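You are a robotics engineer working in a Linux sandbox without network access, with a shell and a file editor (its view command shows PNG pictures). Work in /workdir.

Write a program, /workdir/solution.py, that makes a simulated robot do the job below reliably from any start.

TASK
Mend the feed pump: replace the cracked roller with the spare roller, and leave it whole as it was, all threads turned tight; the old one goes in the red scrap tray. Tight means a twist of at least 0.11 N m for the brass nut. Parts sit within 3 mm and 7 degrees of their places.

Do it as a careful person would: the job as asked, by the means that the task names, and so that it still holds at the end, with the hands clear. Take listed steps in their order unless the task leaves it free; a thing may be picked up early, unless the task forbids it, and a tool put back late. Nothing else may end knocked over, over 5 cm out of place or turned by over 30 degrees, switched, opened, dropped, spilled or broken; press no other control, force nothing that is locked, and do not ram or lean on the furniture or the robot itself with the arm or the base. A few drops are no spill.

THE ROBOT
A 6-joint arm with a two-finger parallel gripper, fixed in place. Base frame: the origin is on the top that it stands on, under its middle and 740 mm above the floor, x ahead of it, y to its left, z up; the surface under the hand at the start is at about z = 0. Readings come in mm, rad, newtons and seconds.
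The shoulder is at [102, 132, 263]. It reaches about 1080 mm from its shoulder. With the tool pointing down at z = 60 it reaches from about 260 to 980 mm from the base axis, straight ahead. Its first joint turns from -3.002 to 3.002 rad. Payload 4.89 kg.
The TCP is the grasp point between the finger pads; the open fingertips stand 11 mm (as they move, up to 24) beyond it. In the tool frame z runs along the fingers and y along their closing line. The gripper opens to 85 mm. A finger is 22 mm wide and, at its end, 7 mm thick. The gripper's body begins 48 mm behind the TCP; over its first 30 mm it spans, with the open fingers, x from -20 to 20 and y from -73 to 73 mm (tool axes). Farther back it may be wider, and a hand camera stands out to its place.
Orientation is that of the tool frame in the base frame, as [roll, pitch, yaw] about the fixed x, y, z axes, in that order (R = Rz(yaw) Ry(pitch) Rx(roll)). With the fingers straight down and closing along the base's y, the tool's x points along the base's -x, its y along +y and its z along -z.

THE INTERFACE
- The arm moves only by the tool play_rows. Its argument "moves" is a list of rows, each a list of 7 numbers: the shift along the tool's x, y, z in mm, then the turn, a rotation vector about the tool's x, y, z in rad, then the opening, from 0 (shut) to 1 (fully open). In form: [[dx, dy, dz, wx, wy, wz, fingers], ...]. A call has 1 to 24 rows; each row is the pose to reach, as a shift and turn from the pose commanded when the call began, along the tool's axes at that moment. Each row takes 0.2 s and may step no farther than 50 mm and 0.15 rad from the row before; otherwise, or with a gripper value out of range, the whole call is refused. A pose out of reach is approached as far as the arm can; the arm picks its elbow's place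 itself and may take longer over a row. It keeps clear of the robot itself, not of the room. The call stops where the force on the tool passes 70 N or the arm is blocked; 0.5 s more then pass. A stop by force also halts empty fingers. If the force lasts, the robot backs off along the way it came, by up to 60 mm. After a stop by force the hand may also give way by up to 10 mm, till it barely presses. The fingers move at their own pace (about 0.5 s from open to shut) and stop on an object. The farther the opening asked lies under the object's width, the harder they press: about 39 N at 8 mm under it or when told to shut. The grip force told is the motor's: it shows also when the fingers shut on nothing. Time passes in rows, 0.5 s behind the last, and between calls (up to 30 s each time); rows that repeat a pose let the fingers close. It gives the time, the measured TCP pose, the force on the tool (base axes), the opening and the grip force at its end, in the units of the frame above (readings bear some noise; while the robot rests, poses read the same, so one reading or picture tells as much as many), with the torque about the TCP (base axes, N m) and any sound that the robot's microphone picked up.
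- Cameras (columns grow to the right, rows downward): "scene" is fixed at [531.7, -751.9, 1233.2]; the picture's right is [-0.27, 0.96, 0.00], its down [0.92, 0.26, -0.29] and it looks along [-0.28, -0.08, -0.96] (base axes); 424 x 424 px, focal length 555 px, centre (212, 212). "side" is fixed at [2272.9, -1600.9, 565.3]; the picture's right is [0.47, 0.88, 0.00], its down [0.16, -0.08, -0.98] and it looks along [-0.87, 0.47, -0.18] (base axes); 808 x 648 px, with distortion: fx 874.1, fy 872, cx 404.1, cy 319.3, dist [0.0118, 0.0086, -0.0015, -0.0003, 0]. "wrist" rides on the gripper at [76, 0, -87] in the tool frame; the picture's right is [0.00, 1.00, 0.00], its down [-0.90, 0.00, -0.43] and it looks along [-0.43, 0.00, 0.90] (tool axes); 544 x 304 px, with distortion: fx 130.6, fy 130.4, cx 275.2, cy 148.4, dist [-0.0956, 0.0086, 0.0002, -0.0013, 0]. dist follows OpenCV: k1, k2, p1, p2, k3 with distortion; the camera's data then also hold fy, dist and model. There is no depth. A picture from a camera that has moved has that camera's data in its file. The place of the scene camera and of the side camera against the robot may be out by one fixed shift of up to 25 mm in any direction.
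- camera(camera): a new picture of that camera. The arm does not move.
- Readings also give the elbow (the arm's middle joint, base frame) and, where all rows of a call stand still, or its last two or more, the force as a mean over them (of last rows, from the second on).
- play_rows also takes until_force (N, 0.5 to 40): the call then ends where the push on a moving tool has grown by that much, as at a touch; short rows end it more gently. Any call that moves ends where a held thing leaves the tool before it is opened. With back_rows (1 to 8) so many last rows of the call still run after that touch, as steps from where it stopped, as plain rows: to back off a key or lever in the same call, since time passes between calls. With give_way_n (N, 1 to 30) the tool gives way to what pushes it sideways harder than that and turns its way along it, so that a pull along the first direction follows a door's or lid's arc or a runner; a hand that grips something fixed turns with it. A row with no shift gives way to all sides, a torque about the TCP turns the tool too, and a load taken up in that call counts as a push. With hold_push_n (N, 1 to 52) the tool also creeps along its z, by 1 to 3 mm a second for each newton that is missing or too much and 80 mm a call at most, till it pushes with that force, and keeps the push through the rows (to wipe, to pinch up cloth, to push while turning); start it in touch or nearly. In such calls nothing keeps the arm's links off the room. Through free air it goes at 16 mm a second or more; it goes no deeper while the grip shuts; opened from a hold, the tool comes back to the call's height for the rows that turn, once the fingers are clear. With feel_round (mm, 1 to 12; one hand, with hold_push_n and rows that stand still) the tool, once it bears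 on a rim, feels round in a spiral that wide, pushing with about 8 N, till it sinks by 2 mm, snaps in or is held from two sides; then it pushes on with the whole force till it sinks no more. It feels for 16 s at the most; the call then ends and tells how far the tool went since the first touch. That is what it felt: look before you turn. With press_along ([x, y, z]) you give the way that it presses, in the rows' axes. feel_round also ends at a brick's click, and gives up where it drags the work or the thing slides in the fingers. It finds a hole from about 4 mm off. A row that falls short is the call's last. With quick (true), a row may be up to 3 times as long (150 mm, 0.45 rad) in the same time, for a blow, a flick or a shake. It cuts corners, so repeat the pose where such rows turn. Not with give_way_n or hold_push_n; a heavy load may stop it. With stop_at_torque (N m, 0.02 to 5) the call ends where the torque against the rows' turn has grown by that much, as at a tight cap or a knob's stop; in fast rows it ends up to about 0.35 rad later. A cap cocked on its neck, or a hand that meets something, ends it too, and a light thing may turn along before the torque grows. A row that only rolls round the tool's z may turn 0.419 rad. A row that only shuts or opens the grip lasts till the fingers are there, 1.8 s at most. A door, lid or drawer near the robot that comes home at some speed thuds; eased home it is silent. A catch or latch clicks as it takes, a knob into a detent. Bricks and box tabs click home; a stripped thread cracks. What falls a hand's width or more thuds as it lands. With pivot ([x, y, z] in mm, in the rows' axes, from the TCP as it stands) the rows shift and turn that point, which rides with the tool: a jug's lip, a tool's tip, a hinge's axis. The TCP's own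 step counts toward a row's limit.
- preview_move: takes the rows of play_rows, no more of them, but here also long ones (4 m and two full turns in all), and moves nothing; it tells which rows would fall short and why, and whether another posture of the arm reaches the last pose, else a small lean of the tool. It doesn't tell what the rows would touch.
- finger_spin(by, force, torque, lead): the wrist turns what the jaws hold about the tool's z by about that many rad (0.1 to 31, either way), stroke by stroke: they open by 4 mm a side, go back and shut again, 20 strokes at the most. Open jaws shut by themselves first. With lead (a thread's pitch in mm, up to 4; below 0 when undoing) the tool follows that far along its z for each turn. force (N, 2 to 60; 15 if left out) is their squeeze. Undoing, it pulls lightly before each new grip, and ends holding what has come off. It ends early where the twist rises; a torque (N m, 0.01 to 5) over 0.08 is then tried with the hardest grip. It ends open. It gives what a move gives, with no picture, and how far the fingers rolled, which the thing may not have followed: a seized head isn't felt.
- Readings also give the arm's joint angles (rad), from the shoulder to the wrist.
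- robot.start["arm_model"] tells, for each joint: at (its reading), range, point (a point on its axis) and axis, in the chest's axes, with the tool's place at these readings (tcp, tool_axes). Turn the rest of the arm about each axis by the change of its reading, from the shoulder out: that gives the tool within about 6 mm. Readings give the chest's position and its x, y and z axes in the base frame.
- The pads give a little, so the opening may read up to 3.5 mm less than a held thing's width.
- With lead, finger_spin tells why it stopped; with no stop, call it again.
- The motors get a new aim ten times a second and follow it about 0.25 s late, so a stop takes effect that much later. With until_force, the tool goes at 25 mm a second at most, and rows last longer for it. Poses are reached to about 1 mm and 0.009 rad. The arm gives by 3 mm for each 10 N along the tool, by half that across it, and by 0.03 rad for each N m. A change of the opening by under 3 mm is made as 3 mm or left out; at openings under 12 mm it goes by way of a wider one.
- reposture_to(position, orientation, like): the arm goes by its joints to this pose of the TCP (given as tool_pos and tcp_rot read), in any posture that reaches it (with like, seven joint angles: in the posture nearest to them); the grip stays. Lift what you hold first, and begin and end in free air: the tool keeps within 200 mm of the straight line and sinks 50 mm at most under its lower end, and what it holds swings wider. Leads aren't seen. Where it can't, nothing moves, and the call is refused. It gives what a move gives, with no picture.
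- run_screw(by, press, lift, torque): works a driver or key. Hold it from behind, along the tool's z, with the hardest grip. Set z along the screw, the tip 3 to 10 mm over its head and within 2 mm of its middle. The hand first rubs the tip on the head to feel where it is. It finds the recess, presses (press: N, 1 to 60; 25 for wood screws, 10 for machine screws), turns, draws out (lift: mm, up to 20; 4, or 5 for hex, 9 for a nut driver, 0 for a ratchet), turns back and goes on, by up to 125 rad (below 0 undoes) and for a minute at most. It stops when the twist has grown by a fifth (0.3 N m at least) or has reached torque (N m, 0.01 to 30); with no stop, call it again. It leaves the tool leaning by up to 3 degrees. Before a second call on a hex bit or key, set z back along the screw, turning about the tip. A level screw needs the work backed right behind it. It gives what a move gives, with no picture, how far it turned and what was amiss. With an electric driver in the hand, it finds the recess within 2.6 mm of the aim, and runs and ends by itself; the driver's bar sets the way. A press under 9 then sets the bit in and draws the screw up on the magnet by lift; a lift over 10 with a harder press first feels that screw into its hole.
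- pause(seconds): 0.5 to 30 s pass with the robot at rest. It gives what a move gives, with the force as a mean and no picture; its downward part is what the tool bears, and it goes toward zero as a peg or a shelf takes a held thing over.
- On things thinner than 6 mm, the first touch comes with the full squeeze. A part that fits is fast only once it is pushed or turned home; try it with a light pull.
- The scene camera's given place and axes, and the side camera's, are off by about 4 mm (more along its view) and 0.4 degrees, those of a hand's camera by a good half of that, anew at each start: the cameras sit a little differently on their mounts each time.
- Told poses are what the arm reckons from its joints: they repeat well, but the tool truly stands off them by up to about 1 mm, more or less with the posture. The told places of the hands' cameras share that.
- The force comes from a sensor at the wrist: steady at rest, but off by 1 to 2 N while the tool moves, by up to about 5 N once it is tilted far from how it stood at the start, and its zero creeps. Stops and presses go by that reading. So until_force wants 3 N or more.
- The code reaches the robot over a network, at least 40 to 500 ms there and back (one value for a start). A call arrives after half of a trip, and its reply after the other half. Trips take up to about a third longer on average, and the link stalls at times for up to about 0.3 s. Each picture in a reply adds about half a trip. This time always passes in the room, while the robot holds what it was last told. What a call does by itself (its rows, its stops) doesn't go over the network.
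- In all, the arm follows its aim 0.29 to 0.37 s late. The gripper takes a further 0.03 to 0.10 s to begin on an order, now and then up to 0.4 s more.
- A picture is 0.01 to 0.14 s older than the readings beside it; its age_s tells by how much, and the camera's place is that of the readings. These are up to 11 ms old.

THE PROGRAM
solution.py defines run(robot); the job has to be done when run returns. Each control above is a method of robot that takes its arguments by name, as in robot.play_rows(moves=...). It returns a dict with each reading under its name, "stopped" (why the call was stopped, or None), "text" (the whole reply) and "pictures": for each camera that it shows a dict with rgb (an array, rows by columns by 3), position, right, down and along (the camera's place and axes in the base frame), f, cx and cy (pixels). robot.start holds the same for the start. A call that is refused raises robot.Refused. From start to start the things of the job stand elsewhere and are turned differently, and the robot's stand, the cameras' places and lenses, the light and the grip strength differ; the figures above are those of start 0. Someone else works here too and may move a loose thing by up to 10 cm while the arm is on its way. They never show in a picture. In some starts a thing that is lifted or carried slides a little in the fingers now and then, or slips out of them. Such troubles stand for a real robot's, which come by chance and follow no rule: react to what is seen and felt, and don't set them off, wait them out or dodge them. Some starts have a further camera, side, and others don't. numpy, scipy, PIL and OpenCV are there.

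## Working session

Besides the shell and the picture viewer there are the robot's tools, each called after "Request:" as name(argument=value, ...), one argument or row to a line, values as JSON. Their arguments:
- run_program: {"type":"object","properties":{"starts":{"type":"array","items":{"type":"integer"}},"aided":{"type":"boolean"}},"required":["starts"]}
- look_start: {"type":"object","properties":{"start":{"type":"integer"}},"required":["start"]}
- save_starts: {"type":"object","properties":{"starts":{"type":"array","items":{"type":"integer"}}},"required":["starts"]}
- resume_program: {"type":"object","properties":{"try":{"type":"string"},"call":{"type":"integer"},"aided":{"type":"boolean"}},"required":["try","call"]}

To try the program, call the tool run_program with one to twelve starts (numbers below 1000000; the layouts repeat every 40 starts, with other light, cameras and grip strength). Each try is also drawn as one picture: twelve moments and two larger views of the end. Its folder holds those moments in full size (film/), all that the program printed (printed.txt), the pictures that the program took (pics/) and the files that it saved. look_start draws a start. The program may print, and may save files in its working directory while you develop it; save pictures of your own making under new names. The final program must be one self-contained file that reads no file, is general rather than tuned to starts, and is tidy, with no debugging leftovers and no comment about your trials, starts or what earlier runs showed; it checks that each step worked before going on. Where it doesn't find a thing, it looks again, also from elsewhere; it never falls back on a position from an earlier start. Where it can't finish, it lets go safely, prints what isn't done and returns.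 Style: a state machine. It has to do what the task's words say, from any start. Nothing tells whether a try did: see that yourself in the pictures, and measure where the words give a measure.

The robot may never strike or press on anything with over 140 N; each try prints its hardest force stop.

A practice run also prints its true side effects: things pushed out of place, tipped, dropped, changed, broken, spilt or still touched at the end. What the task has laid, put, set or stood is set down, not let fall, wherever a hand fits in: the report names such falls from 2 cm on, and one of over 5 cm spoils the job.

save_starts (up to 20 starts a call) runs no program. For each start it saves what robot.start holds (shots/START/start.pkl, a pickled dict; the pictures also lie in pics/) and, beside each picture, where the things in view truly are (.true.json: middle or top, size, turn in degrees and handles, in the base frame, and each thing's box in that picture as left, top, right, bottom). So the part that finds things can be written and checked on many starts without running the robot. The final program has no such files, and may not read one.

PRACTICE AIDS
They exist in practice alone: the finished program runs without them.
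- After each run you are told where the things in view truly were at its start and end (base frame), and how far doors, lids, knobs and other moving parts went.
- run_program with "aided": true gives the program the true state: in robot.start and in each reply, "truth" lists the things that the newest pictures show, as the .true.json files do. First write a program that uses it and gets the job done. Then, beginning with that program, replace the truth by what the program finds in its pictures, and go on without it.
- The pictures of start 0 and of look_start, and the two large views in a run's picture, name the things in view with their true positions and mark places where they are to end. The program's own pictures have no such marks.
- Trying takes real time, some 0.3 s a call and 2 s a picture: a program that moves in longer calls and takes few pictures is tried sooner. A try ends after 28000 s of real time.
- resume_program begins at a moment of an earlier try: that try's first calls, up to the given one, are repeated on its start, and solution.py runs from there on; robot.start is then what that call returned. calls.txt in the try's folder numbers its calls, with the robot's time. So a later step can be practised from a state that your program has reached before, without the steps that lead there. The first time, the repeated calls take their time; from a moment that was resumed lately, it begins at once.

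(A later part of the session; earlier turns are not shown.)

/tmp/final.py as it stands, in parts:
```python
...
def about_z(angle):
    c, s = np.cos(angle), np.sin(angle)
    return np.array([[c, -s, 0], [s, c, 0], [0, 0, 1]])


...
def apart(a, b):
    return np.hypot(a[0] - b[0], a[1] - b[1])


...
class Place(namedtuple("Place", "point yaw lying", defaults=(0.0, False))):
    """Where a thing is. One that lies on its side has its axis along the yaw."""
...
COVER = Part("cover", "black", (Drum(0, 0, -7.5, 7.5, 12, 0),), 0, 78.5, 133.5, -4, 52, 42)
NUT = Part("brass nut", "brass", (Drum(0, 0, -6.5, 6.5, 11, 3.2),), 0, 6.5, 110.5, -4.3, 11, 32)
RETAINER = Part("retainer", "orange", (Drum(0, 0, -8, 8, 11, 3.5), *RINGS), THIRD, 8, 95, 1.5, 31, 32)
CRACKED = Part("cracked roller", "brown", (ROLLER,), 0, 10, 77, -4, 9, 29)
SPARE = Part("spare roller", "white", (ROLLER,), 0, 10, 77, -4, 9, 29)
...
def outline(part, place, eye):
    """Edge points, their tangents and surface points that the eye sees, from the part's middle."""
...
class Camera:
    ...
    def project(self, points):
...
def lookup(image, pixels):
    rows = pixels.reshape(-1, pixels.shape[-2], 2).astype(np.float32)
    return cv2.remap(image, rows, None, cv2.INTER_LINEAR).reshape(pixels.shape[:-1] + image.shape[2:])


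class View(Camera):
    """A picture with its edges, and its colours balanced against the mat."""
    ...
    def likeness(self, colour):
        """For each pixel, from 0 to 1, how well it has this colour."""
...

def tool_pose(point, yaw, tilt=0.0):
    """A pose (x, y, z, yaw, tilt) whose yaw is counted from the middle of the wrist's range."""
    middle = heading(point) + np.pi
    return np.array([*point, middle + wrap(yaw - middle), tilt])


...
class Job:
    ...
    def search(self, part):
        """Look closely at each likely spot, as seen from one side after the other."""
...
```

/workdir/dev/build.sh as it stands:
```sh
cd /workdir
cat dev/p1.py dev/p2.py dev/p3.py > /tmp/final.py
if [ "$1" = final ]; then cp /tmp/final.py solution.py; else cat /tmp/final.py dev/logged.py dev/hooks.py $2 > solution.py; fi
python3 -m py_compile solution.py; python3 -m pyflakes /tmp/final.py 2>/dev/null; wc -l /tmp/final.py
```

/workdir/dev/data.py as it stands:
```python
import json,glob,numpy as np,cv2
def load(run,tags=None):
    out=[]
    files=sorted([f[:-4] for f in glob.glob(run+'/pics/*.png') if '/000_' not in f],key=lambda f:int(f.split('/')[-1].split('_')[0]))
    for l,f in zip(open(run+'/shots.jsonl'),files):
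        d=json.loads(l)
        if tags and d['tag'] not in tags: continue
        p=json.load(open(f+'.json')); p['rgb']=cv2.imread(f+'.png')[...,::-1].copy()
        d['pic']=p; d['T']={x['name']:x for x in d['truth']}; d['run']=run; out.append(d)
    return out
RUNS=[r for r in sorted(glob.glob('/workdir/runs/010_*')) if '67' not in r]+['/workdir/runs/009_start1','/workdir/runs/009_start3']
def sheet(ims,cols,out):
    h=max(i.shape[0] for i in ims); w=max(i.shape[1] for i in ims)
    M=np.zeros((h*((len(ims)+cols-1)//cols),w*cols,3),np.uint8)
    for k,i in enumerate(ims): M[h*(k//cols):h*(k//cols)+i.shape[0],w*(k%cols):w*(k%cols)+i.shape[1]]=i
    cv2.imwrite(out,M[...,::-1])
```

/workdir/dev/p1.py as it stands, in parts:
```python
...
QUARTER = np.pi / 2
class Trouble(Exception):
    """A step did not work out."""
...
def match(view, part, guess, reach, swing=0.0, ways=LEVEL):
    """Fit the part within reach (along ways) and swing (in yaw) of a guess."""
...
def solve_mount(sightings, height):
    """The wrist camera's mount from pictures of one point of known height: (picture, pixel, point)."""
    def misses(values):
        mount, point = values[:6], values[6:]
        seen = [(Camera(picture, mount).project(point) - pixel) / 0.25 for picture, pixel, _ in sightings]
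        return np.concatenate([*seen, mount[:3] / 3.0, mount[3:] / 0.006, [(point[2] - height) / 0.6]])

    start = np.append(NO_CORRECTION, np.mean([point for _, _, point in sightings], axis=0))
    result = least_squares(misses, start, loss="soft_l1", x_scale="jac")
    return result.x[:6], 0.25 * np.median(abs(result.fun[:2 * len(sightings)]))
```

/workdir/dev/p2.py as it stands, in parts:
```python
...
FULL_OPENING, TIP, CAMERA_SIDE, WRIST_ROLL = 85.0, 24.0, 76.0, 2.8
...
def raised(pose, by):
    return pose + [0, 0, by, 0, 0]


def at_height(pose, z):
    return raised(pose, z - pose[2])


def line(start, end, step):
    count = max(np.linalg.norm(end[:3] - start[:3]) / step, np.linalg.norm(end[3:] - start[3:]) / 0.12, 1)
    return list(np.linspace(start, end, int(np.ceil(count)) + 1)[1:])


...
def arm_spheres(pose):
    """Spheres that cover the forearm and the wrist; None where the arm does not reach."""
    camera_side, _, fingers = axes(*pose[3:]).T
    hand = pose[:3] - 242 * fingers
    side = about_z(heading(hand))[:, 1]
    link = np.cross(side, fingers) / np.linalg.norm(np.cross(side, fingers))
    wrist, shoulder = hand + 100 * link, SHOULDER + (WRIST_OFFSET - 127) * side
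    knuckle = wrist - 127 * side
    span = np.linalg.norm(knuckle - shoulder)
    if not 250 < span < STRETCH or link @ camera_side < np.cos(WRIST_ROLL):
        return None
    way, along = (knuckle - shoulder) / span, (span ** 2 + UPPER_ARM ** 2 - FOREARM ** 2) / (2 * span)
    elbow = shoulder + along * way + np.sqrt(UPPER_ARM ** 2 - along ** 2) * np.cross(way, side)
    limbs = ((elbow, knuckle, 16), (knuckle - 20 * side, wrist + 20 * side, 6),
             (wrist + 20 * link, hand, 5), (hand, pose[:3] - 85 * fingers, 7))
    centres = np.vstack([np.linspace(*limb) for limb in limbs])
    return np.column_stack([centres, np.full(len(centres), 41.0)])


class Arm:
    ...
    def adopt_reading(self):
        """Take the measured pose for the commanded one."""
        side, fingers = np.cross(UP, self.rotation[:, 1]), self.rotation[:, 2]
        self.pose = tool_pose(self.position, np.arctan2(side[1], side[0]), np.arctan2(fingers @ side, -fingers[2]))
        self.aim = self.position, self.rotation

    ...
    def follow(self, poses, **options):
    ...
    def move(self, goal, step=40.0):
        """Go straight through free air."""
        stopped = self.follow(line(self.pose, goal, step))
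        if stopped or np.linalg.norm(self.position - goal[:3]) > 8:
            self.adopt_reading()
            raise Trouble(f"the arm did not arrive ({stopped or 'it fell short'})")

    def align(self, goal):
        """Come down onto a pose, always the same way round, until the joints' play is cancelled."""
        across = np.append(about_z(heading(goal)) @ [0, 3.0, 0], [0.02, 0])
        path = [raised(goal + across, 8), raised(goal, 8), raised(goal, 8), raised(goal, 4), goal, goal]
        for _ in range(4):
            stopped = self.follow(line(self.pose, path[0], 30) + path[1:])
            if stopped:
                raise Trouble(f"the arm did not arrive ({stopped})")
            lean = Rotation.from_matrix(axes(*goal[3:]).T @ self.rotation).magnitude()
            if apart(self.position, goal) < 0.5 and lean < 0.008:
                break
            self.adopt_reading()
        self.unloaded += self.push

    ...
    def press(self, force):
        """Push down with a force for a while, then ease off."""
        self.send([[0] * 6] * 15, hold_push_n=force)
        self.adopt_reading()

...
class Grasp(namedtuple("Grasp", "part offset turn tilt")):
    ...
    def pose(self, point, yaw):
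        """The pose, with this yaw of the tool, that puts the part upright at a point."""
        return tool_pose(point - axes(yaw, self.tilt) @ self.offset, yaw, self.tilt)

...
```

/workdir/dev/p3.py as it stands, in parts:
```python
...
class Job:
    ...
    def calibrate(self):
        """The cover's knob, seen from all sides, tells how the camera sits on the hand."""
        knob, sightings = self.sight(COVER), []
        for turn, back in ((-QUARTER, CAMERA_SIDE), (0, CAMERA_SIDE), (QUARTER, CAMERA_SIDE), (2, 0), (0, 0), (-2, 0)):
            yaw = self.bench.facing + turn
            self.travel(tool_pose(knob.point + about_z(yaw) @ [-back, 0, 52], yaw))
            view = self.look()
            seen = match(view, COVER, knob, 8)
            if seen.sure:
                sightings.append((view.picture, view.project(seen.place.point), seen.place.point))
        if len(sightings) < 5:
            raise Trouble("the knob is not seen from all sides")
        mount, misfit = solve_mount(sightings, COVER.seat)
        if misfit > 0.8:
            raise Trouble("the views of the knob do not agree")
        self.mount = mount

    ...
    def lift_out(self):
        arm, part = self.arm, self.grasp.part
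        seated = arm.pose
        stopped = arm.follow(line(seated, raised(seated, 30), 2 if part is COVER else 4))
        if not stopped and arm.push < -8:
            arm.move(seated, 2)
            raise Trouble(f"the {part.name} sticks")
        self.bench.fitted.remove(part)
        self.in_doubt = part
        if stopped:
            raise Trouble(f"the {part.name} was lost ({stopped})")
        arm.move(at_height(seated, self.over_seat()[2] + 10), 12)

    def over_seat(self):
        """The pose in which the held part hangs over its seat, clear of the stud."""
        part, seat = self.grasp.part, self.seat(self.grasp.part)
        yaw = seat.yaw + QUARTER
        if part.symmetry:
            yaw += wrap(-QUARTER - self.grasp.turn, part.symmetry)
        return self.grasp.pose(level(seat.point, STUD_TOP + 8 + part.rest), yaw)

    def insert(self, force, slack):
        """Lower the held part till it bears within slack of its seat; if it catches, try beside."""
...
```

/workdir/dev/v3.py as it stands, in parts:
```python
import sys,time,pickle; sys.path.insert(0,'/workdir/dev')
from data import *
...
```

View /tmp/a.png

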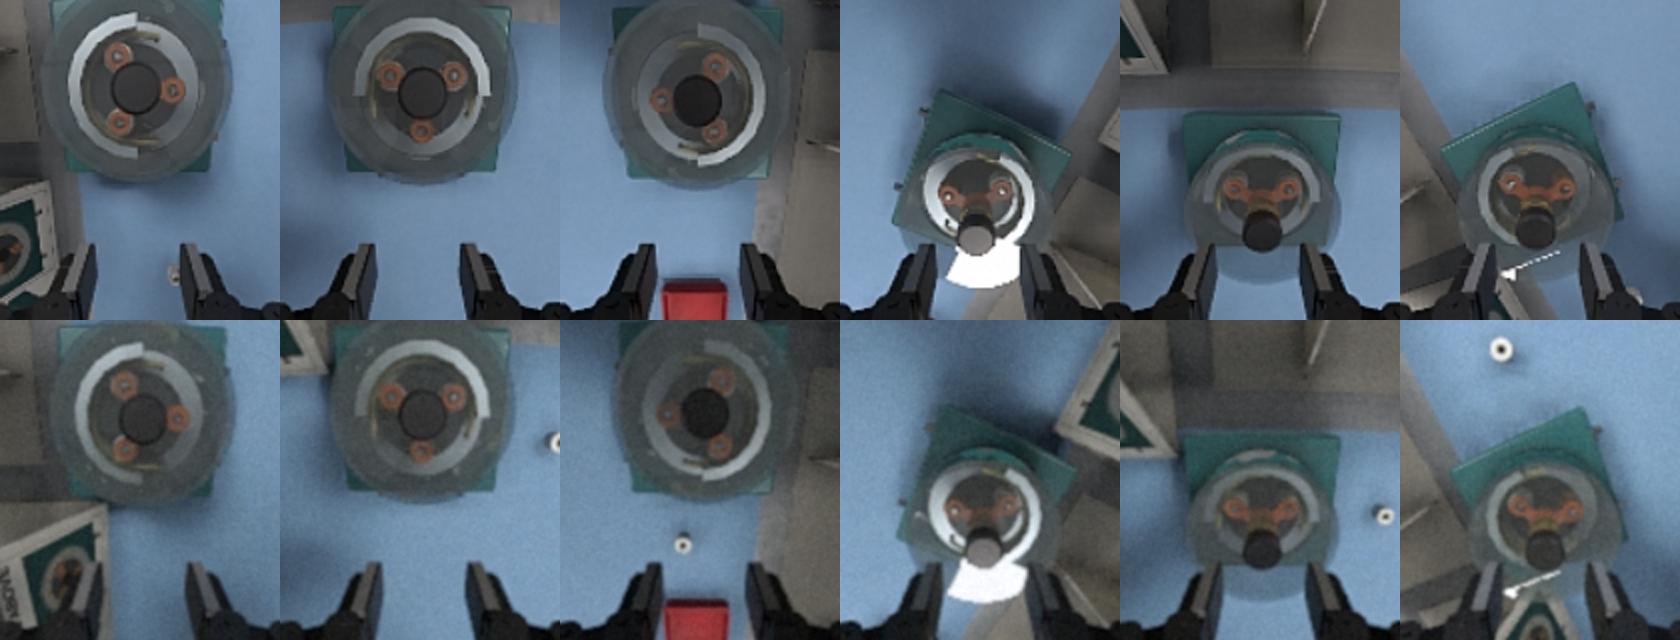

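```bash
cd /workdir; python3 - <<'E'
s=open('dev/p2.py').read()
s=s.replace("link @ camera_side < np.cos(WRIST_ROLL)","link @ camera_side < np.cos(WRIST_ROLL + 0.1)")
a=s.index('        """Go straight through free air."""'); b=s.index('    def align(')
s=s[:a]+'''        """Go straight through free air."""
        for _ in range(2):
            stopped = self.follow(line(self.pose, goal, step))
            if stopped:
                raise Trouble(f"the arm stopped on its way ({stopped})")
            if np.linalg.norm(self.position - goal[:3]) < 5:
                return
            self.adopt_reading()
        raise Trouble("the arm fell short of its goal")

'''+s[b:]
s=s.replace('raise Trouble(f"the arm did not arrive ({stopped})")','raise Trouble(f"the arm stopped on its way ({stopped})")')
s=s.replace('"""Push down with a force for a while, then ease off."""','"""Push down with a force for a while."""')
open('dev/p2.py','w').write(s)
s=open('dev/p3.py').read()
s=s.replace("""        for turn, back in ((-QUARTER, CAMERA_SIDE), (0, CAMERA_SIDE), (QUARTER, CAMERA_SIDE), (2, 0), (0, 0), (-2, 0)):
""","""        from_above = [(turn, CAMERA_SIDE) for turn in (-QUARTER, 0, QUARTER)]
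        for turn, back in from_above + [(turn, 0) for turn in (1.1, 0, -1.2, -2.4)]:
""").replace("""            if seen.sure:
                sightings.append""","""            if seen.sure and seen.colour > 0.75:  # glare on the cover spoils a view
                sightings.append""")
s=s.replace("        arm.move(at_height(seated, self.over_seat()[2] + 10), 12)","        arm.move(at_height(seated, max(arm.pose[2], self.over_seat()[2] + 10)), 12)\n        arm.move(raised(self.over_seat(), 10))")
open('dev/p3.py','w').write(s)
s=open('dev/p1.py').read()
s=s.replace('loss="soft_l1"','loss="soft_l1"')
open('dev/p1.py','w').write(s)
E
sh dev/build.sh
cat > dev/r.py <<'E'
import sys,glob,re,numpy as np
# summary of logged runs: r.py 012
for r in sorted(glob.glob(f'/workdir/runs/{sys.argv[1]}_*'),key=lambda r:int(r.split('start')[1])):
    L=open(r+'/trace.txt').read().split('\n'); o=[]; st=''; n=0
    low=[]; big=[]
    for l in L:
        m=re.match(r'(\d+) ',l)
        if m: n=int(m.group(1))
        if '# MOUNT' in l: o.append('fit'+l.split()[-1])
        if '# TROUBLE' in l: o.append(f'[{n}:{l[13:70]}]')
        if "'thud'" in l or 'crack' in l and 'heard' in l: o.append(f'{n}:{l.strip()[:40]}')
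        m=re.match(r'\s+# M (\w+) (\w+) e([\d.]+) c([\d.]+) d\[(.*?)\]\s*(?:err \[(.*?)\])?',l)
        if m and not m.group(1).endswith('L'):
            e,c=float(m.group(3)),float(m.group(4))
            if e<0.24 or c<0.6: low.append(f'{n}:{m.group(1)}/{m.group(2)[:5]} e{e} c{c}')
            elif m.group(6) and m.group(1) not in('calibrate','searchU') and n>30:
                v=np.array(eval(m.group(6)))
                if np.hypot(*v[:2])>2: big.append(f'{n}:{m.group(1)}/{m.group(2)[:5]}{v[:2].tolist()}')
    T=open(r+'/trace.txt').read()
    nud=[len(re.findall(r'until_force.*stopped',s.split('# STATE')[0])) for s in T.split('# > insert')[1:]]
    print(r.split('start')[1],*o,'ins',nud,'spin',re.findall(r"'fingers rolled': ([\d.-]+)",T),'snap' if "'snap'" in T else 'NOSNAP','LOW' if low else '',*low[:6],'BIG' if big else '',*big[:4])
E
```

```text
1172 /tmp/final.py
```

Request:
run_program(
  starts=[19,8,14,17,28,30,33,35],
  aided=true,
)

```text
start 19: the program ran to its end; ended at 630 s after 322 calls; force stops 0; side effects: none; picture: runs/012_start19/film.png
truly, at the start (base frame, mm): spare roller middle [248.0, -780.0, 10.0], turned -24.0 degrees; pump roller middle [135.0, -749.0, 77.0], turned 0.0 degrees; pump roller middle [95.0, -749.0, 77.0], turned 0.0 degrees; roller retainer middle [115.0, -766.0, 95.0], turned 0.0 degrees; brass nut middle [115.0, -760.0, 110.0], turned 0.0 degrees; pump cover middle [115.0, -760.0, 98.0], turned 0.0 degrees; cracked roller middle [115.0, -783.0, 77.0], turned 0.0 degrees; red scrap tray inside top [385.0, -765.0, 4.0], turned 0.0 degrees; fermenter leaflet middle [280.0, -564.0, 133.0], turned 180.0 degrees; head plate middle [415.0, -345.0, 16.0], turned 180.0 degrees; thumb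 nut middle [347.0, -200.0, 8.0], turned 180.0 degrees; fermenter vessel middle [105.0, -300.0, 68.0], turned -180.0 degrees; rotor leaflet middle [646.0, -620.0, 133.0], turned 90.0 degrees; impeller middle [165.0, -172.0, 9.0], turned 180.0 degrees
truly, at the end (base frame, mm): spare roller middle [116.0, -783.0, 77.0], turned -22.0 degrees; pump roller middle [135.0, -748.0, 77.0], turned 0.0 degrees; pump roller middle [96.0, -749.0, 77.0], turned 0.0 degrees; roller retainer middle [116.0, -766.0, 95.0], turned 0.0 degrees; brass nut middle [115.0, -760.0, 110.0], turned 84.0 degrees; pump cover middle [115.0, -760.0, 98.0], turned 1.0 degrees; cracked roller middle [386.0, -767.0, 14.0], turned 0.0 degrees; red scrap tray inside top [385.0, -765.0, 4.0], turned 0.0 degrees; feed pump middle [115.0, -766.0, 57.0], turned 0.0 degrees; fermenter leaflet middle [280.0, -562.0, 133.0], turned 180.0 degrees; scrap tray middle [385.0, -765.0, 11.0], turned 0.0 degrees; pump leaflet middle [-180.0, -626.0, 133.0], turned 0.0 degrees
Could not put the retainer back: the retainer does not go into its seat
The pump is mended.

start 8: the program ran to its end; ended at 418 s after 229 calls; force stops 0; side effects: none; picture: runs/012_start8/film.png
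truly, at the start (base frame, mm): spare roller middle [605.0, -413.0, 10.0], turned 40.0 degrees; pump roller middle [731.0, -328.0, 77.0], turned 45.0 degrees; pump roller middle [703.0, -356.0, 77.0], turned 45.0 degrees; roller retainer middle [729.0, -354.0, 95.0], turned 45.0 degrees; brass nut middle [725.0, -350.0, 110.0], turned 45.0 degrees; pump cover middle [725.0, -350.0, 98.0], turned 45.0 degrees; cracked roller middle [741.0, -366.0, 77.0], turned 45.0 degrees; red scrap tray inside top [919.0, -163.0, 4.0], turned 45.0 degrees; pump leaflet middle [382.0, -434.0, 133.0], turned 47.0 degrees; air sparger middle [383.0, -204.0, 71.0], turned -135.0 degrees; oxygen probe middle [315.0, -271.0, 61.0], turned -135.0 degrees; temperature probe middle [281.0, -305.0, 61.0], turned -135.0 degrees; acidity probe middle [349.0, -237.0, 61.0], turned -135.0 degrees; harvest tube middle [332.0, -186.0, 63.0], turned -135.0 degrees; stirrer shaft middle [298.0, -220.0, 72.0], turned -135.0 degrees; exhaust condenser middle [264.0, -254.0, 54.0], turned -135.0 degrees
truly, at the end (base frame, mm): spare roller middle [605.0, -413.0, 10.0], turned 40.0 degrees; pump roller middle [731.0, -328.0, 77.0], turned 45.0 degrees; pump roller middle [703.0, -356.0, 77.0], turned 45.0 degrees; roller retainer middle [882.0, -367.0, 8.0], turned 45.0 degrees; brass nut middle [878.0, -279.0, 7.0], turned 128.0 degrees; pump cover middle [764.0, -533.0, 43.0], turned 45.0 degrees; cracked roller middle [923.0, -167.0, 14.0], turned 45.0 degrees; red scrap tray inside top [919.0, -163.0, 4.0], turned 45.0 degrees; feed pump middle [729.0, -354.0, 57.0], turned 45.0 degrees; pump leaflet middle [382.0, -434.0, 133.0], turned 47.0 degrees; air sparger middle [383.0, -204.0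, 71.0], turned -135.0 degrees; acidity probe middle [349.0, -237.0, 61.0], turned -135.0 degrees; oxygen probe middle [315.0, -271.0, 61.0], turned -135.0 degrees; fermenter leaflet middle [703.0, -95.0, 133.0], turned -135.0 degrees; temperature probe middle [281.0, -305.0, 61.0], turned -135.0 degrees; probe holder middle [315.0, -237.0, 18.0], turned -135.0 degrees
Could not fit the spare roller: the spare roller is no longer where it was seen
Could not fit the spare roller: the spare roller is no longer where it was seen
Could not fit the spare roller: the spare roller is no longer where it was seen
Could not fit the spare roller: the spare roller is no longer where it was seen
Could not fit the spare roller: the spare roller is no longer where it was seen
Not done: fit the spare roller; put the retainer back; screw the brass nut on tight; press the cover home; take the hand clear

start 14: the program ran to its end; ended at 358 s after 172 calls; force stops 0; side effects: none; picture: runs/012_start14/film.png
truly, at the start (base frame, mm): spare roller middle [345.0, -754.0, 10.0], turned -70.0 degrees; pump roller middle [185.0, -749.0, 77.0], turned 0.0 degrees; pump roller middle [145.0, -749.0, 77.0], turned 0.0 degrees; roller retainer middle [165.0, -766.0, 95.0], turned 0.0 degrees; brass nut middle [165.0, -760.0, 110.0], turned 0.0 degrees; pump cover middle [165.0, -760.0, 98.0], turned 0.0 degrees; cracked roller middle [165.0, -783.0, 77.0], turned 0.0 degrees; red scrap tray inside top [435.0, -765.0, 4.0], turned 0.0 degrees; pump leaflet middle [-131.0, -588.0, 133.0], turned -1.0 degrees; air sparger middle [26.0, -415.0, 71.0], turned 180.0 degrees; acidity probe middle [-21.0, -414.0, 61.0], turned 180.0 degrees; oxygen probe middle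 [-69.0, -414.0, 61.0], turned 180.0 degrees; harvest tube middle [3.0, -366.0, 63.0], turned -180.0 degrees; temperature probe middle [-117.0, -414.0, 61.0], turned 180.0 degrees; stirrer shaft middle [-45.0, -366.0, 72.0], turned -180.0 degrees; feed pump middle [165.0, -766.0, 57.0], turned 0.0 degrees
truly, at the end (base frame, mm): spare roller middle [345.0, -755.0, 10.0], turned -69.0 degrees; pump roller middle [185.0, -748.0, 77.0], turned 0.0 degrees; pump roller middle [145.0, -748.0, 77.0], turned 0.0 degrees; roller retainer middle [-159.0, -862.0, 8.0], turned 0.0 degrees; brass nut middle [81.0, -898.0, 7.0], turned 83.0 degrees; pump cover middle [-18.0, -797.0, 43.0], turned 0.0 degrees; cracked roller middle [434.0, -770.0, 14.0], turned -1.0 degrees; red scrap tray inside top [435.0, -765.0, 4.0], turned 0.0 degrees; scrap tray middle [435.0, -765.0, 11.0], turned 0.0 degrees; feed pump middle [165.0, -766.0, 57.0], turned 0.0 degrees; fermenter leaflet middle [330.0, -564.0, 133.0], turned 180.0 degrees; rotor leaflet middle [696.0, -620.0, 133.0], turned 90.0 degrees; head plate middle [465.0, -345.0, 16.0], turned 180.0 degrees
Could not fit the spare roller: there is no room for the arm
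Could not free the hand and look round again: there is no room for the arm
Could not free the hand and look round again: there is no room for the arm
Could not free the hand and look round again: there is no room for the arm
Could not free the hand and look round again: there is no room for the arm
Not done: fit the spare roller; put the retainer back; screw the brass nut on tight; press the cover home; take the hand clear

start 17: the program ran to its end; ended at 580 s after 291 calls; force stops 0; side effects: none; picture: runs/012_start17/film.png
truly, at the start (base frame, mm): spare roller middle [223.0, -761.0, 10.0], turned -35.0 degrees; pump roller middle [135.0, -749.0, 77.0], turned 0.0 degrees; pump roller middle [95.0, -749.0, 77.0], turned 0.0 degrees; roller retainer middle [115.0, -766.0, 95.0], turned 0.0 degrees; brass nut middle [115.0, -760.0, 110.0], turned 0.0 degrees; pump cover middle [115.0, -760.0, 98.0], turned 0.0 degrees; cracked roller middle [115.0, -783.0, 77.0], turned 0.0 degrees; red scrap tray inside top [385.0, -765.0, 4.0], turned 0.0 degrees; pump leaflet middle [-168.0, -576.0, 133.0], turned 1.0 degrees; air sparger middle [-24.0, -415.0, 71.0], turned 180.0 degrees; acidity probe middle [-71.0, -414.0, 61.0], turned 180.0 degrees; oxygen probe middle [-119.0, -414.0, 61.0], turned 180.0 degrees; harvest tube middle [-47.0, -366.0, 63.0], turned -180.0 degrees; temperature probe middle [-167.0, -414.0, 61.0], turned 180.0 degrees; feed pump middle [115.0, -766.0, 57.0], turned 0.0 degrees; stirrer shaft middle [-95.0, -366.0, 72.0], turned -180.0 degrees
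truly, at the end (base frame, mm): spare roller middle [115.0, -783.0, 77.0], turned 84.0 degrees; pump roller middle [135.0, -748.0, 77.0], turned 0.0 degrees; pump roller middle [95.0, -748.0, 77.0], turned 0.0 degrees; roller retainer middle [115.0, -766.0, 95.0], turned 0.0 degrees; brass nut middle [115.0, -760.0, 110.0], turned 85.0 degrees; pump cover middle [115.0, -760.0, 98.0], turned 1.0 degrees; cracked roller middle [384.0, -769.0, 14.0], turned 0.0 degrees; red scrap tray inside top [385.0, -765.0, 4.0], turned 0.0 degrees; feed pump middle [115.0, -766.0, 57.0], turned 0.0 degrees; fermenter leaflet middle [280.0, -563.0, 133.0], turned 180.0 degrees; scrap tray middle [385.0, -765.0, 11.0], turned 0.0 degrees; pump leaflet middle [-168.0, -576.0, 133.0], turned 1.0 degrees
The pump is mended.

start 28: the program ran to its end; ended at 457 s after 266 calls; force stops 0; side effects: none; picture: runs/012_start28/film.png
truly, at the start (base frame, mm): spare roller middle [283.0, -752.0, 10.0], turned 88.0 degrees; pump roller middle [377.0, -611.0, 77.0], turned 45.0 degrees; pump roller middle [349.0, -639.0, 77.0], turned 45.0 degrees; roller retainer middle [375.0, -637.0, 95.0], turned 45.0 degrees; brass nut middle [371.0, -633.0, 110.0], turned 45.0 degrees; pump cover middle [371.0, -633.0, 98.0], turned 45.0 degrees; cracked roller middle [387.0, -649.0, 77.0], turned 45.0 degrees; red scrap tray inside top [566.0, -445.0, 4.0], turned 45.0 degrees; air sparger middle [29.0, -487.0, 71.0], turned -135.0 degrees; harvest tube middle [-22.0, -469.0, 63.0], turned -135.0 degrees; acidity probe middle [-5.0, -520.0, 61.0], turned -135.0 degrees; fermenter leaflet middle [349.0, -377.0, 133.0], turned -135.0 degrees; stirrer shaft middle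 [-56.0, -503.0, 72.0], turned -135.0 degrees; oxygen probe middle [-39.0, -554.0, 61.0], turned -135.0 degrees; pump leaflet middle [33.0, -704.0, 133.0], turned 46.0 degrees; temperature probe middle [-73.0, -588.0, 61.0], turned -135.0 degrees
truly, at the end (base frame, mm): spare roller middle [388.0, -649.0, 77.0], turned 88.0 degrees; pump roller middle [377.0, -611.0, 77.0], turned 44.0 degrees; pump roller middle [349.0, -639.0, 77.0], turned 45.0 degrees; roller retainer middle [219.0, -714.0, 8.0], turned 47.0 degrees; brass nut middle [388.0, -783.0, 7.0], turned 130.0 degrees; pump cover middle [557.0, -640.0, 43.0], turned 45.0 degrees; cracked roller middle [568.0, -448.0, 14.0], turned 45.0 degrees; red scrap tray inside top [566.0, -445.0, 4.0], turned 45.0 degrees; pump leaflet middle [33.0, -704.0, 133.0], turned 46.0 degrees; feed pump middle [376.0, -637.0, 57.0], turned 45.0 degrees; air sparger middle [29.0, -487.0, 71.0], turned -135.0 degrees; acidity probe middle [-5.0, -520.0, 61.0], turned -135.0 degrees; oxygen probe middle [-39.0, -554.0, 61.0], turned -135.0 degrees; temperature probe middle [-73.0, -588.0, 61.0], turned -135.0 degrees; probe holder middle [-39.0, -520.0, 18.0], turned -135.0 degrees; harvest tube middle [-22.0, -469.0, 63.0], turned -135.0 degrees
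Could not put the retainer back: the retainer does not go into its seat
Could not put the retainer back: the retainer does not go into its seat
Could not put the retainer back: there is no room for the arm
Could not free the hand and look round again: there is no room for the arm
Could not free the hand and look round again: there is no room for the arm
Not done: put the retainer back; screw the brass nut on tight; press the cover home; take the hand clear

start 30: the program ran to its end; ended at 318 s after 202 calls; force stops 0; side effects: none; picture: runs/012_start30/film.png
truly, at the start (base frame, mm): spare roller middle [103.0, -946.0, 10.0], turned -105.0 degrees; pump roller middle [185.0, -749.0, 77.0], turned 0.0 degrees; pump roller middle [145.0, -749.0, 77.0], turned 0.0 degrees; roller retainer middle [165.0, -766.0, 95.0], turned 0.0 degrees; brass nut middle [165.0, -760.0, 110.0], turned 0.0 degrees; pump cover middle [165.0, -760.0, 98.0], turned 0.0 degrees; cracked roller middle [165.0, -783.0, 77.0], turned 0.0 degrees; red scrap tray inside top [435.0, -765.0, 4.0], turned 0.0 degrees; fermenter vessel middle [155.0, -300.0, 68.0], turned 180.0 degrees; fermenter leaflet middle [330.0, -564.0, 133.0], turned 180.0 degrees; air sparger middle [26.0, -415.0, 71.0], turned 180.0 degrees; harvest tube middle [3.0, -366.0, 63.0], turned -180.0 degrees; impeller middle [215.0, -172.0, 9.0], turned 180.0 degrees; head plate middle [465.0, -345.0, 16.0], turned 180.0 degrees; thumb nut middle [397.0, -200.0, 8.0], turned 180.0 degrees; spacer sleeve middle [150.0, -165.0, 10.0], turned 180.0 degrees
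truly, at the end (base frame, mm): spare roller middle [103.0, -946.0, 10.0], turned -105.0 degrees; pump roller middle [185.0, -748.0, 77.0], turned 0.0 degrees; pump roller middle [146.0, -748.0, 77.0], turned 0.0 degrees; roller retainer middle [-157.0, -879.0, 8.0], turned 0.0 degrees; brass nut middle [83.0, -895.0, 7.0], turned 81.0 degrees; pump cover middle [-17.0, -795.0, 43.0], turned 0.0 degrees; cracked roller middle [436.0, -769.0, 14.0], turned -1.0 degrees; red scrap tray inside top [435.0, -765.0, 4.0], turned 0.0 degrees; feed pump middle [165.0, -766.0, 57.0], turned 0.0 degrees; scrap tray middle [435.0, -765.0, 11.0], turned 0.0 degrees; pump leaflet middle [-125.0, -558.0, 133.0], turned 0.0 degrees; fermenter leaflet middle [330.0, -564.0, 133.0], turned 180.0 degrees
Could not fit the spare roller: there is no room for the arm
Could not fit the spare roller: there is no room for the arm
Could not fit the spare roller: there is no room for the arm
Could not fit the spare roller: there is no room for the arm
Could not fit the spare roller: there is no room for the arm
Not done: fit the spare roller; put the retainer back; screw the brass nut on tight; press the cover home; take the hand clear

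start 33: the program ran to its end; ended at 298 s after 174 calls; force stops 0; side effects: none; picture: runs/012_start33/film.png
truly, at the start (base frame, mm): spare roller middle [313.0, -692.0, 10.0], turned 46.0 degrees; pump roller middle [185.0, -749.0, 77.0], turned 0.0 degrees; pump roller middle [145.0, -749.0, 77.0], turned 0.0 degrees; roller retainer middle [165.0, -766.0, 95.0], turned 0.0 degrees; brass nut middle [165.0, -760.0, 110.0], turned 0.0 degrees; pump cover middle [165.0, -760.0, 98.0], turned 0.0 degrees; cracked roller middle [165.0, -783.0, 77.0], turned 0.0 degrees; red scrap tray inside top [435.0, -765.0, 4.0], turned 0.0 degrees; pump leaflet middle [-109.0, -568.0, 133.0], turned -1.0 degrees
truly, at the end (base frame, mm): spare roller middle [312.0, -692.0, 10.0], turned 46.0 degrees; pump roller middle [185.0, -748.0, 77.0], turned 0.0 degrees; pump roller middle [145.0, -748.0, 77.0], turned 0.0 degrees; roller retainer middle [-159.0, -864.0, 8.0], turned 0.0 degrees; brass nut middle [82.0, -896.0, 7.0], turned 79.0 degrees; pump cover middle [-19.0, -797.0, 43.0], turned -3.0 degrees; cracked roller middle [435.0, -768.0, 14.0], turned -9.0 degrees; red scrap tray inside top [435.0, -765.0, 4.0], turned 0.0 degrees; fermenter leaflet middle [330.0, -564.0, 133.0], turned 180.0 degrees; scrap tray middle [435.0, -765.0, 11.0], turned 0.0 degrees; feed pump middle [165.0, -766.0, 57.0], turned 0.0 degrees; head plate middle [465.0, -345.0, 16.0], turned 180.0 degrees; rotor leaflet middle [696.0, -620.0, 133.0], turned 90.0 degrees; air sparger middle [26.0, -415.0, 71.0], turned 180.0 degrees; fermenter vessel middle [155.0, -300.0, 68.0], turned -180.0 degrees; acidity probe middle [-21.0, -414.0, 61.0], turned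 180.0 degrees
Could not fit the spare roller: there is no room for the arm
Could not free the hand and look round again: there is no room for the arm
Could not free the hand and look round again: there is no room for the arm
Could not free the hand and look round again: there is no room for the arm
Could not free the hand and look round again: there is no room for the arm
Not done: fit the spare roller; put the retainer back; screw the brass nut on tight; press the cover home; take the hand clear

start 35: the program ran to its end; ended at 586 s after 279 calls; force stops 0; side effects: none; picture: runs/012_start35/film.png
truly, at the start (base frame, mm): spare roller middle [614.0, -412.0, 10.0], turned 82.0 degrees; pump roller middle [731.0, -328.0, 77.0], turned 45.0 degrees; pump roller middle [703.0, -356.0, 77.0], turned 45.0 degrees; roller retainer middle [729.0, -354.0, 95.0], turned 45.0 degrees; brass nut middle [725.0, -350.0, 110.0], turned 45.0 degrees; pump cover middle [725.0, -350.0, 98.0], turned 45.0 degrees; cracked roller middle [741.0, -366.0, 77.0], turned 45.0 degrees; red scrap tray inside top [919.0, -163.0, 4.0], turned 45.0 degrees; fermenter leaflet middle [703.0, -95.0, 133.0], turned -135.0 degrees; air sparger middle [383.0, -205.0, 71.0], turned -135.0 degrees; feed pump middle [729.0, -354.0, 57.0], turned 45.0 degrees; harvest tube middle [332.0, -186.0, 63.0], turned -135.0 degrees; acidity probe middle [349.0, -237.0, 61.0], turned -135.0 degrees; fermenter vessel middle [392.0, -32.0, 68.0], turned -135.0 degrees; pump leaflet middle [395.0, -411.0, 133.0], turned 45.0 degrees; oxygen probe middle [315.0, -271.0, 61.0], turned -135.0 degrees
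truly, at the end (base frame, mm): spare roller middle [741.0, -365.0, 77.0], turned 37.0 degrees; pump roller middle [730.0, -327.0, 77.0], turned 46.0 degrees; pump roller middle [702.0, -355.0, 77.0], turned 46.0 degrees; roller retainer middle [729.0, -353.0, 95.0], turned 46.0 degrees; brass nut middle [724.0, -349.0, 110.0], turned 125.0 degrees; pump cover middle [724.0, -349.0, 98.0], turned 46.0 degrees; cracked roller middle [921.0, -167.0, 14.0], turned 45.0 degrees; red scrap tray inside top [919.0, -163.0, 4.0], turned 45.0 degrees; feed pump middle [729.0, -353.0, 57.0], turned 46.0 degrees; fermenter leaflet middle [703.0, -95.0, 133.0], turned -135.0 degrees; scrap tray middle [919.0, -163.0, 11.0], turned 45.0 degrees; pump leaflet middle [395.0, -411.0, 133.0], turned 45.0 degrees
The pump is mended.
```

```bash
cd /workdir; python3 dev/r.py 012 | cut -c1-420; for s in 19 28; do echo == $s; awk '/STATE fit_retainer/{f=1} f{print} /TROUBLE/{if(f)exit}' runs/012_start$s/trace.txt | grep "# M\|stopped\|TROU" | sed 's/, /,/g; s/stopped in row.*/STOP/' | cut -c1-150 | head -12; done
```

```text
8 fit0.08 [166:the spare roller is no longer where it was seen] [182:the spare roller is no longer where it was seen] [197:the spare roller is no longer where it was seen] [212:the spare roller is no longer where it was seen] [228:the spare roller is no longer where it was seen] ins [] spin [] NOSNAP LOW 28:calibrate/cover e0.22 c1.0 166:take/spare e0.32 c0.3 182:take/spare e0.3 c0.25 197:take/spare e0.28 c0.23 212:t
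14 fit0.08 [169:there is no room for the arm] [169:there is no room for the arm] [169:there is no room for the arm] [169:there is no room for the arm] [169:there is no room for the arm] ins [] spin [] NOSNAP  BIG 110:locateU/brass[0.1, -2.2] 163:take/spare[1.9, -1.6]
17 fit0.07 ins [1, 1, 1, 1] spin ['3.787', '0.0'] snap LOW 173:locateU/spare e0.5 c0.42 175:locateU/spare e0.44 c0.44 
19 fit0.33 [218:the retainer does not go into its seat] ins [1, 1, 1, 1, 1] spin ['3.84', '0.017'] snap LOW 25:calibrate/cover e0.23 c1.0 198:locateU/retai e0.33 c0.53 229:locateU/retai e0.33 c0.56 233:locateU/retai e0.33 c0.52 243:check_grasp/retai e0.21 c0.76 BIG 117:take/retai[0.3, 3.0] 306:take/cover[0.1, 2.6]
28 fit0.18 [202:the retainer does not go into its seat] [234:the retainer does not go into its seat] [263:there is no room for the arm] [263:there is no room for the arm] [263:there is no room for the arm] ins [1, 1, 0] spin [] NOSNAP LOW 120:take/retai e0.23 c0.96 143:take/crack e0.22 c0.97 158:locateU/crack e0.21 c1.0 228:check_grasp/retai e0.16 c0.76 245:locateU/retai e0.08 c0.05 
30 fit0.07 [160:there is no room for the arm] [170:there is no room for the arm] [180:there is no room for the arm] [190:there is no room for the arm] [200:there is no room for the arm] ins [] spin [] NOSNAP LOW 131:locateU/retai e0.34 c0.59 159:locateU/spare e0.32 c0.48 165:locateU/spare e0.41 c0.55 169:locateU/spare e0.37 c0.53 175:locateU/spare e0.32 c0.47 179:locateU/spare e0.36 c0.49 
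33 fit0.13 [171:there is no room for the arm] [171:there is no room for the arm] [171:there is no room for the arm] [171:there is no room for the arm] [171:there is no room for the arm] ins [] spin [] NOSNAP LOW 28:calibrate/cover e0.23 c1.0 133:locateU/retai e0.32 c0.56 BIG 33:take/cover[0.0, 2.3] 118:take/retai[0.3, 2.3] 166:take/spare[0.4, -2.4]
35 fit0.09 ins [1, 1, 1, 1] spin ['4.084', '0.017'] snap  BIG 140:sight/rotor[0.1, 2.2] 161:sight/rotor[-0.0, 2.1] 184:sight/rotor[0.0, 2.1]
== 19
   # M sight rotor e0.50 c0.89 d[-0.1,0.1,0.0] err [1.1,0.2,0.0] yaw -0.1
   # M locateU retainer e0.33 c0.53 d[0.3,-0.1,0.0] err [1.2,1.1,0.0] yaw -0.2
   # M take retainer e0.29 c0.67 d[-0.2,0.3,0.0] err [1.1,1.5,0.0] yaw -0.2
   # M check_grasp retainer e0.24 c0.80 d[0.0,0.0,-3.8] err [-0.3,0.8,-3.8] yaw -0.4
217 play24 {'until_force': 20} t388 p[115.9,-759.4,120.6] F[0.0,1.2,2.1] Tz-0.03 w22.0 J-0.105 ret[-6.5,-0.9,25.6]y0t0  STOP
   # TROUBLE the retainer does not go into its seat
== 28
   # M sight rotor e0.55 c0.98 d[0.1,-0.2,0.0] err [1.4,0.2,0.0] yaw 0.2
   # M locateU retainer e0.34 c0.94 d[-0.3,-0.1,0.0] err [0.8,0.9,0.0] yaw 0.1
   # M take retainer e0.24 c0.73 d[-0.6,0.7,0.0] err [0.8,1.8,0.0] yaw 0.1
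   # M check_grasp retainer e0.25 c0.80 d[0.0,0.0,-3.6] err [0.9,0.1,-3.1] yaw -0.3
201 play24 {'until_force': 20} t343 p[372.0,-632.5,120.7] F[0.2,-0.7,1.4] Tz0.02 w21.8 J-0.529 ret[-5.9,-0.3,25.7]y45t0  STOP
   # TROUBLE the retainer does not go into its seat
```

```bash
cd /workdir; cat > dev/pv.py <<'E'
import sys; sys.path.insert(0,'/workdir/dev')
from data import *
# pv.py run:call ... -> /tmp/a.png
ims=[]
for a in sys.argv[1:]:
    r,n=a.split(':'); d=min(load('/workdir/runs/'+r),key=lambda d:abs(d['n']-int(n)))
    im=cv2.resize(d['pic']['rgb'][20:240,135:415],None,fx=1.6,fy=1.6,interpolation=cv2.INTER_CUBIC); cv2.putText(im,a,(5,15),0,0.5,(255,0,0),1); ims.append(im)
sheet(ims,4,'/tmp/a.png')
E
python3 dev/pv.py 012_start8:166 012_start17:173 012_start30:159 012_start19:198 012_start28:143 012_start28:245 012_start28:228 012_start19:117; awk '/^ *# M locateU retainer e0.08/{f=1} f{print}' runs/012_start28/trace.txt | grep "#" | head -20 | cut -c1-120
```

```text
   # M locateU retainer e0.08 c0.05 d[-8.0, 7.8, 0.0] err [8.5, -60.1, 0.0] yaw -45.1
   # > search retainer
   # M searchU retainer e0.36 c0.79 d[0.6, -1.4, 0.0] err [0.5, 0.6, 0.0] yaw 0.2
   # STATE fit_retainer
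   # M sight rotor e0.51 c0.96 d[2.7, -2.0, 0.0] err [1.2, 0.1, 0.0] yaw -0.1
   # M locateU retainer e0.35 c0.98 d[0.0, -0.1, 0.0] err [0.5, 0.5, 0.0] yaw 0.2
   # > take retainer
   # M take retainer e0.28 c0.74 d[0.7, -0.7, 0.0] err [0.5, -0.5, 0.0] yaw 0.2
   # TROUBLE there is no room for the arm
   # STATE recover
   # TROUBLE there is no room for the arm
   # STATE recover
   # TROUBLE there is no room for the arm
   # STATE give_up
```

View /tmp/a.png

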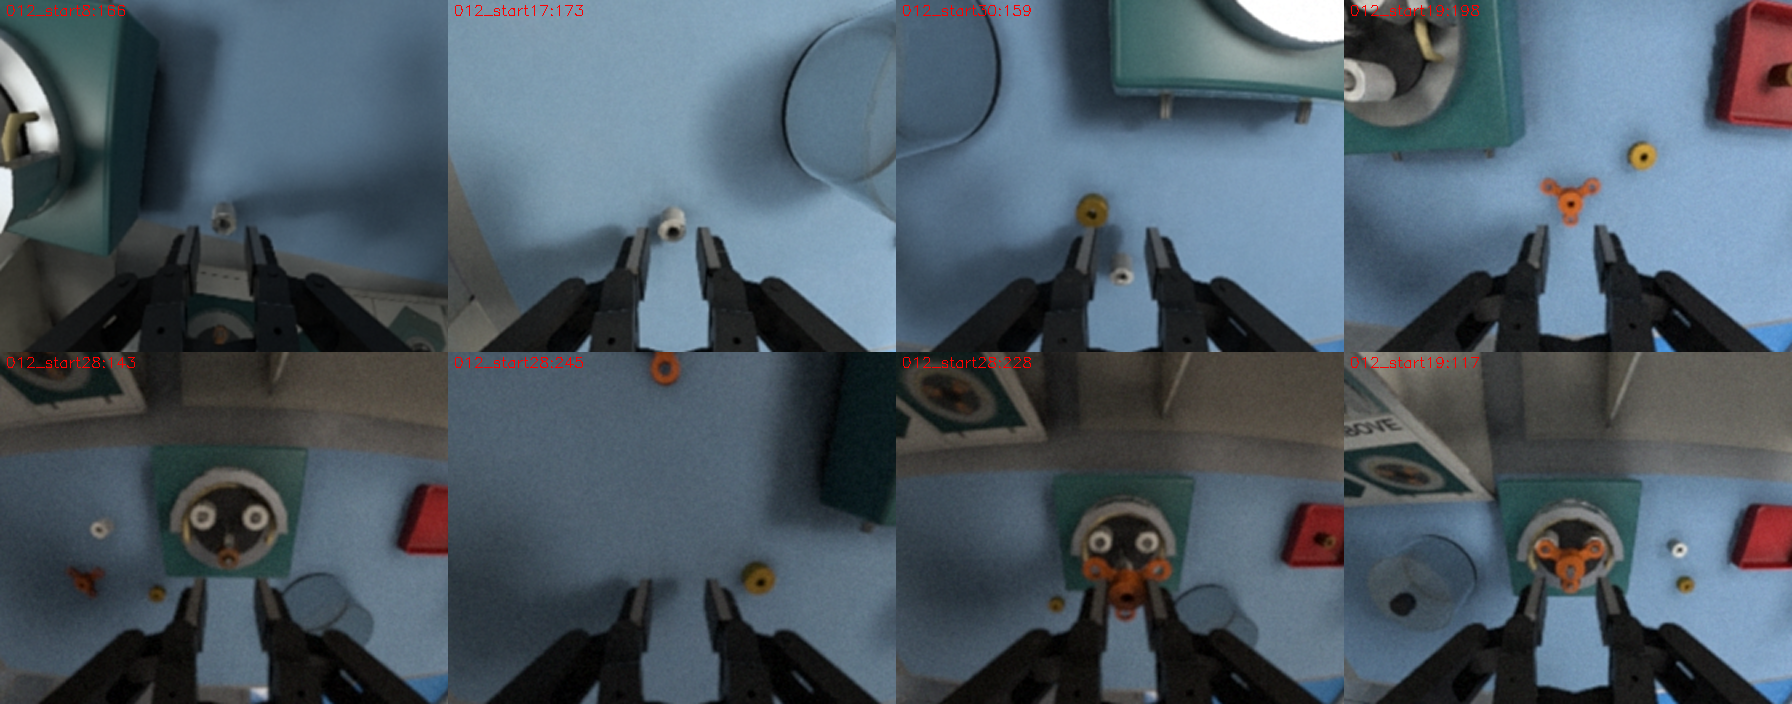

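```bash
cd /workdir; cat > dev/col.py <<'E'
import sys,time,pickle,re; sys.path.insert(0,'/workdir/dev')
from data import *
exec(open('/tmp/final.py').read())
N={'pump cover':COVER,'brass nut':NUT,'roller retainer':RETAINER,'cracked roller':CRACKED,'spare roller':SPARE}
S={k:[] for k in N}
for r in [x for a in sys.argv[1:] for x in sorted(glob.glob(f'/workdir/runs/{a}_*'))]:
    m=re.search(r'MOUNT (\[.*?\]) (\[.*?\])',open(r+'/trace.txt').read())
    if not m: continue
    mount=np.append(eval(m.group(1)),np.radians(eval(m.group(2))))
    for d in load(r):
        if d['cam']!='wrist' or d['tag'] in('calibrate','survey'): continue
        v=None
        for k,part in N.items():
            if k not in d['T'] or d['T'][k].get('tilt',0)>5: continue
            c=np.array(d['T'][k]['centre'],float); y=np.radians(d['T'][k]['yaw'])
            if part is RETAINER: c=c+about_z(y)@[0,5.75,0]
            if part is COVER: c=c+[0,0,35.5]
            if apart(c,d['tool_pos'])>90 or d['tool_pos'][2]-c[2]>110 or d['width']<25: continue
            if part is not COVER and c[2]>50:
                order=['pump cover','brass nut','roller retainer']; order=order[:order.index(k)] if k in order else order
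                if any(o in d['T'] and apart(d['T'][o]['centre'],c)<40 for o in order): continue
            v=v or View(d['pic'],mount); pl=Place(c,y); px=v.project(c+outline(part,pl,v.eye)[2])
            if px[:,1].max()>160 and abs(px[:,0]-275).max()>15 or px[:,1].min()<2: continue
            t=np.median(lookup(v.tint.astype(np.float32),px),0); l=np.median(lookup(v.light.astype(np.float32),px))
            S[k].append((np.degrees(np.arctan2(t[1],t[0])),np.hypot(*t),l,lookup(v.likeness(part.colour),px).mean(),int(r.split('start')[1]),d['n']))
for k,a in S.items():
    a=np.array(a); print(k,len(a),*[np.round(np.percentile(a[:,i],[0,3,50,97,100]),2 if i else 0).tolist() for i in range(4)],a[np.argsort(a[:,3])[:3],4:].astype(int).tolist())
E
python3 dev/col.py 011 012
```

```text
pump cover 45 [-97.0, -85.0, -40.0, 140.0, 155.0] [0.0, 0.01, 0.02, 0.05, 0.07] [-1.42, -1.33, -1.01, -0.85, -0.85] [0.96, 1.0, 1.0, 1.0, 1.0] [[19, 306], [35, 262], [28, 32]]
brass nut 69 [-76.0, -76.0, -74.0, -72.0, -72.0] [0.73, 0.83, 0.93, 0.99, 1.03] [-0.96, -0.96, -0.53, -0.19, 0.01] [0.95, 0.99, 1.0, 1.0, 1.0] [[19, 179], [33, 112], [19, 50]]
roller retainer 28 [-47.0, -47.0, -44.0, -36.0, -34.0] [0.54, 0.66, 0.85, 0.92, 0.93] [-0.47, -0.47, -0.4, -0.3, -0.28] [0.73, 0.77, 1.0, 1.0, 1.0] [[28, 249], [17, 157], [28, 135]]
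cracked roller 37 [-66.0, -51.0, -48.0, -45.0, -40.0] [0.08, 0.4, 0.56, 0.64, 0.65] [-1.7, -0.7, -0.61, -0.38, -0.36] [0.0, 0.84, 1.0, 1.0, 1.0] [[14, 163], [19, 139], [33, 142]]
spare roller 66 [-158.0, -113.0, -69.0, -60.0, -60.0] [0.02, 0.03, 0.06, 0.09, 0.09] [-0.38, -0.34, 0.25, 0.43, 0.46] [0.23, 0.29, 0.91, 1.0, 1.0] [[8, 197], [8, 182], [8, 166]]
```

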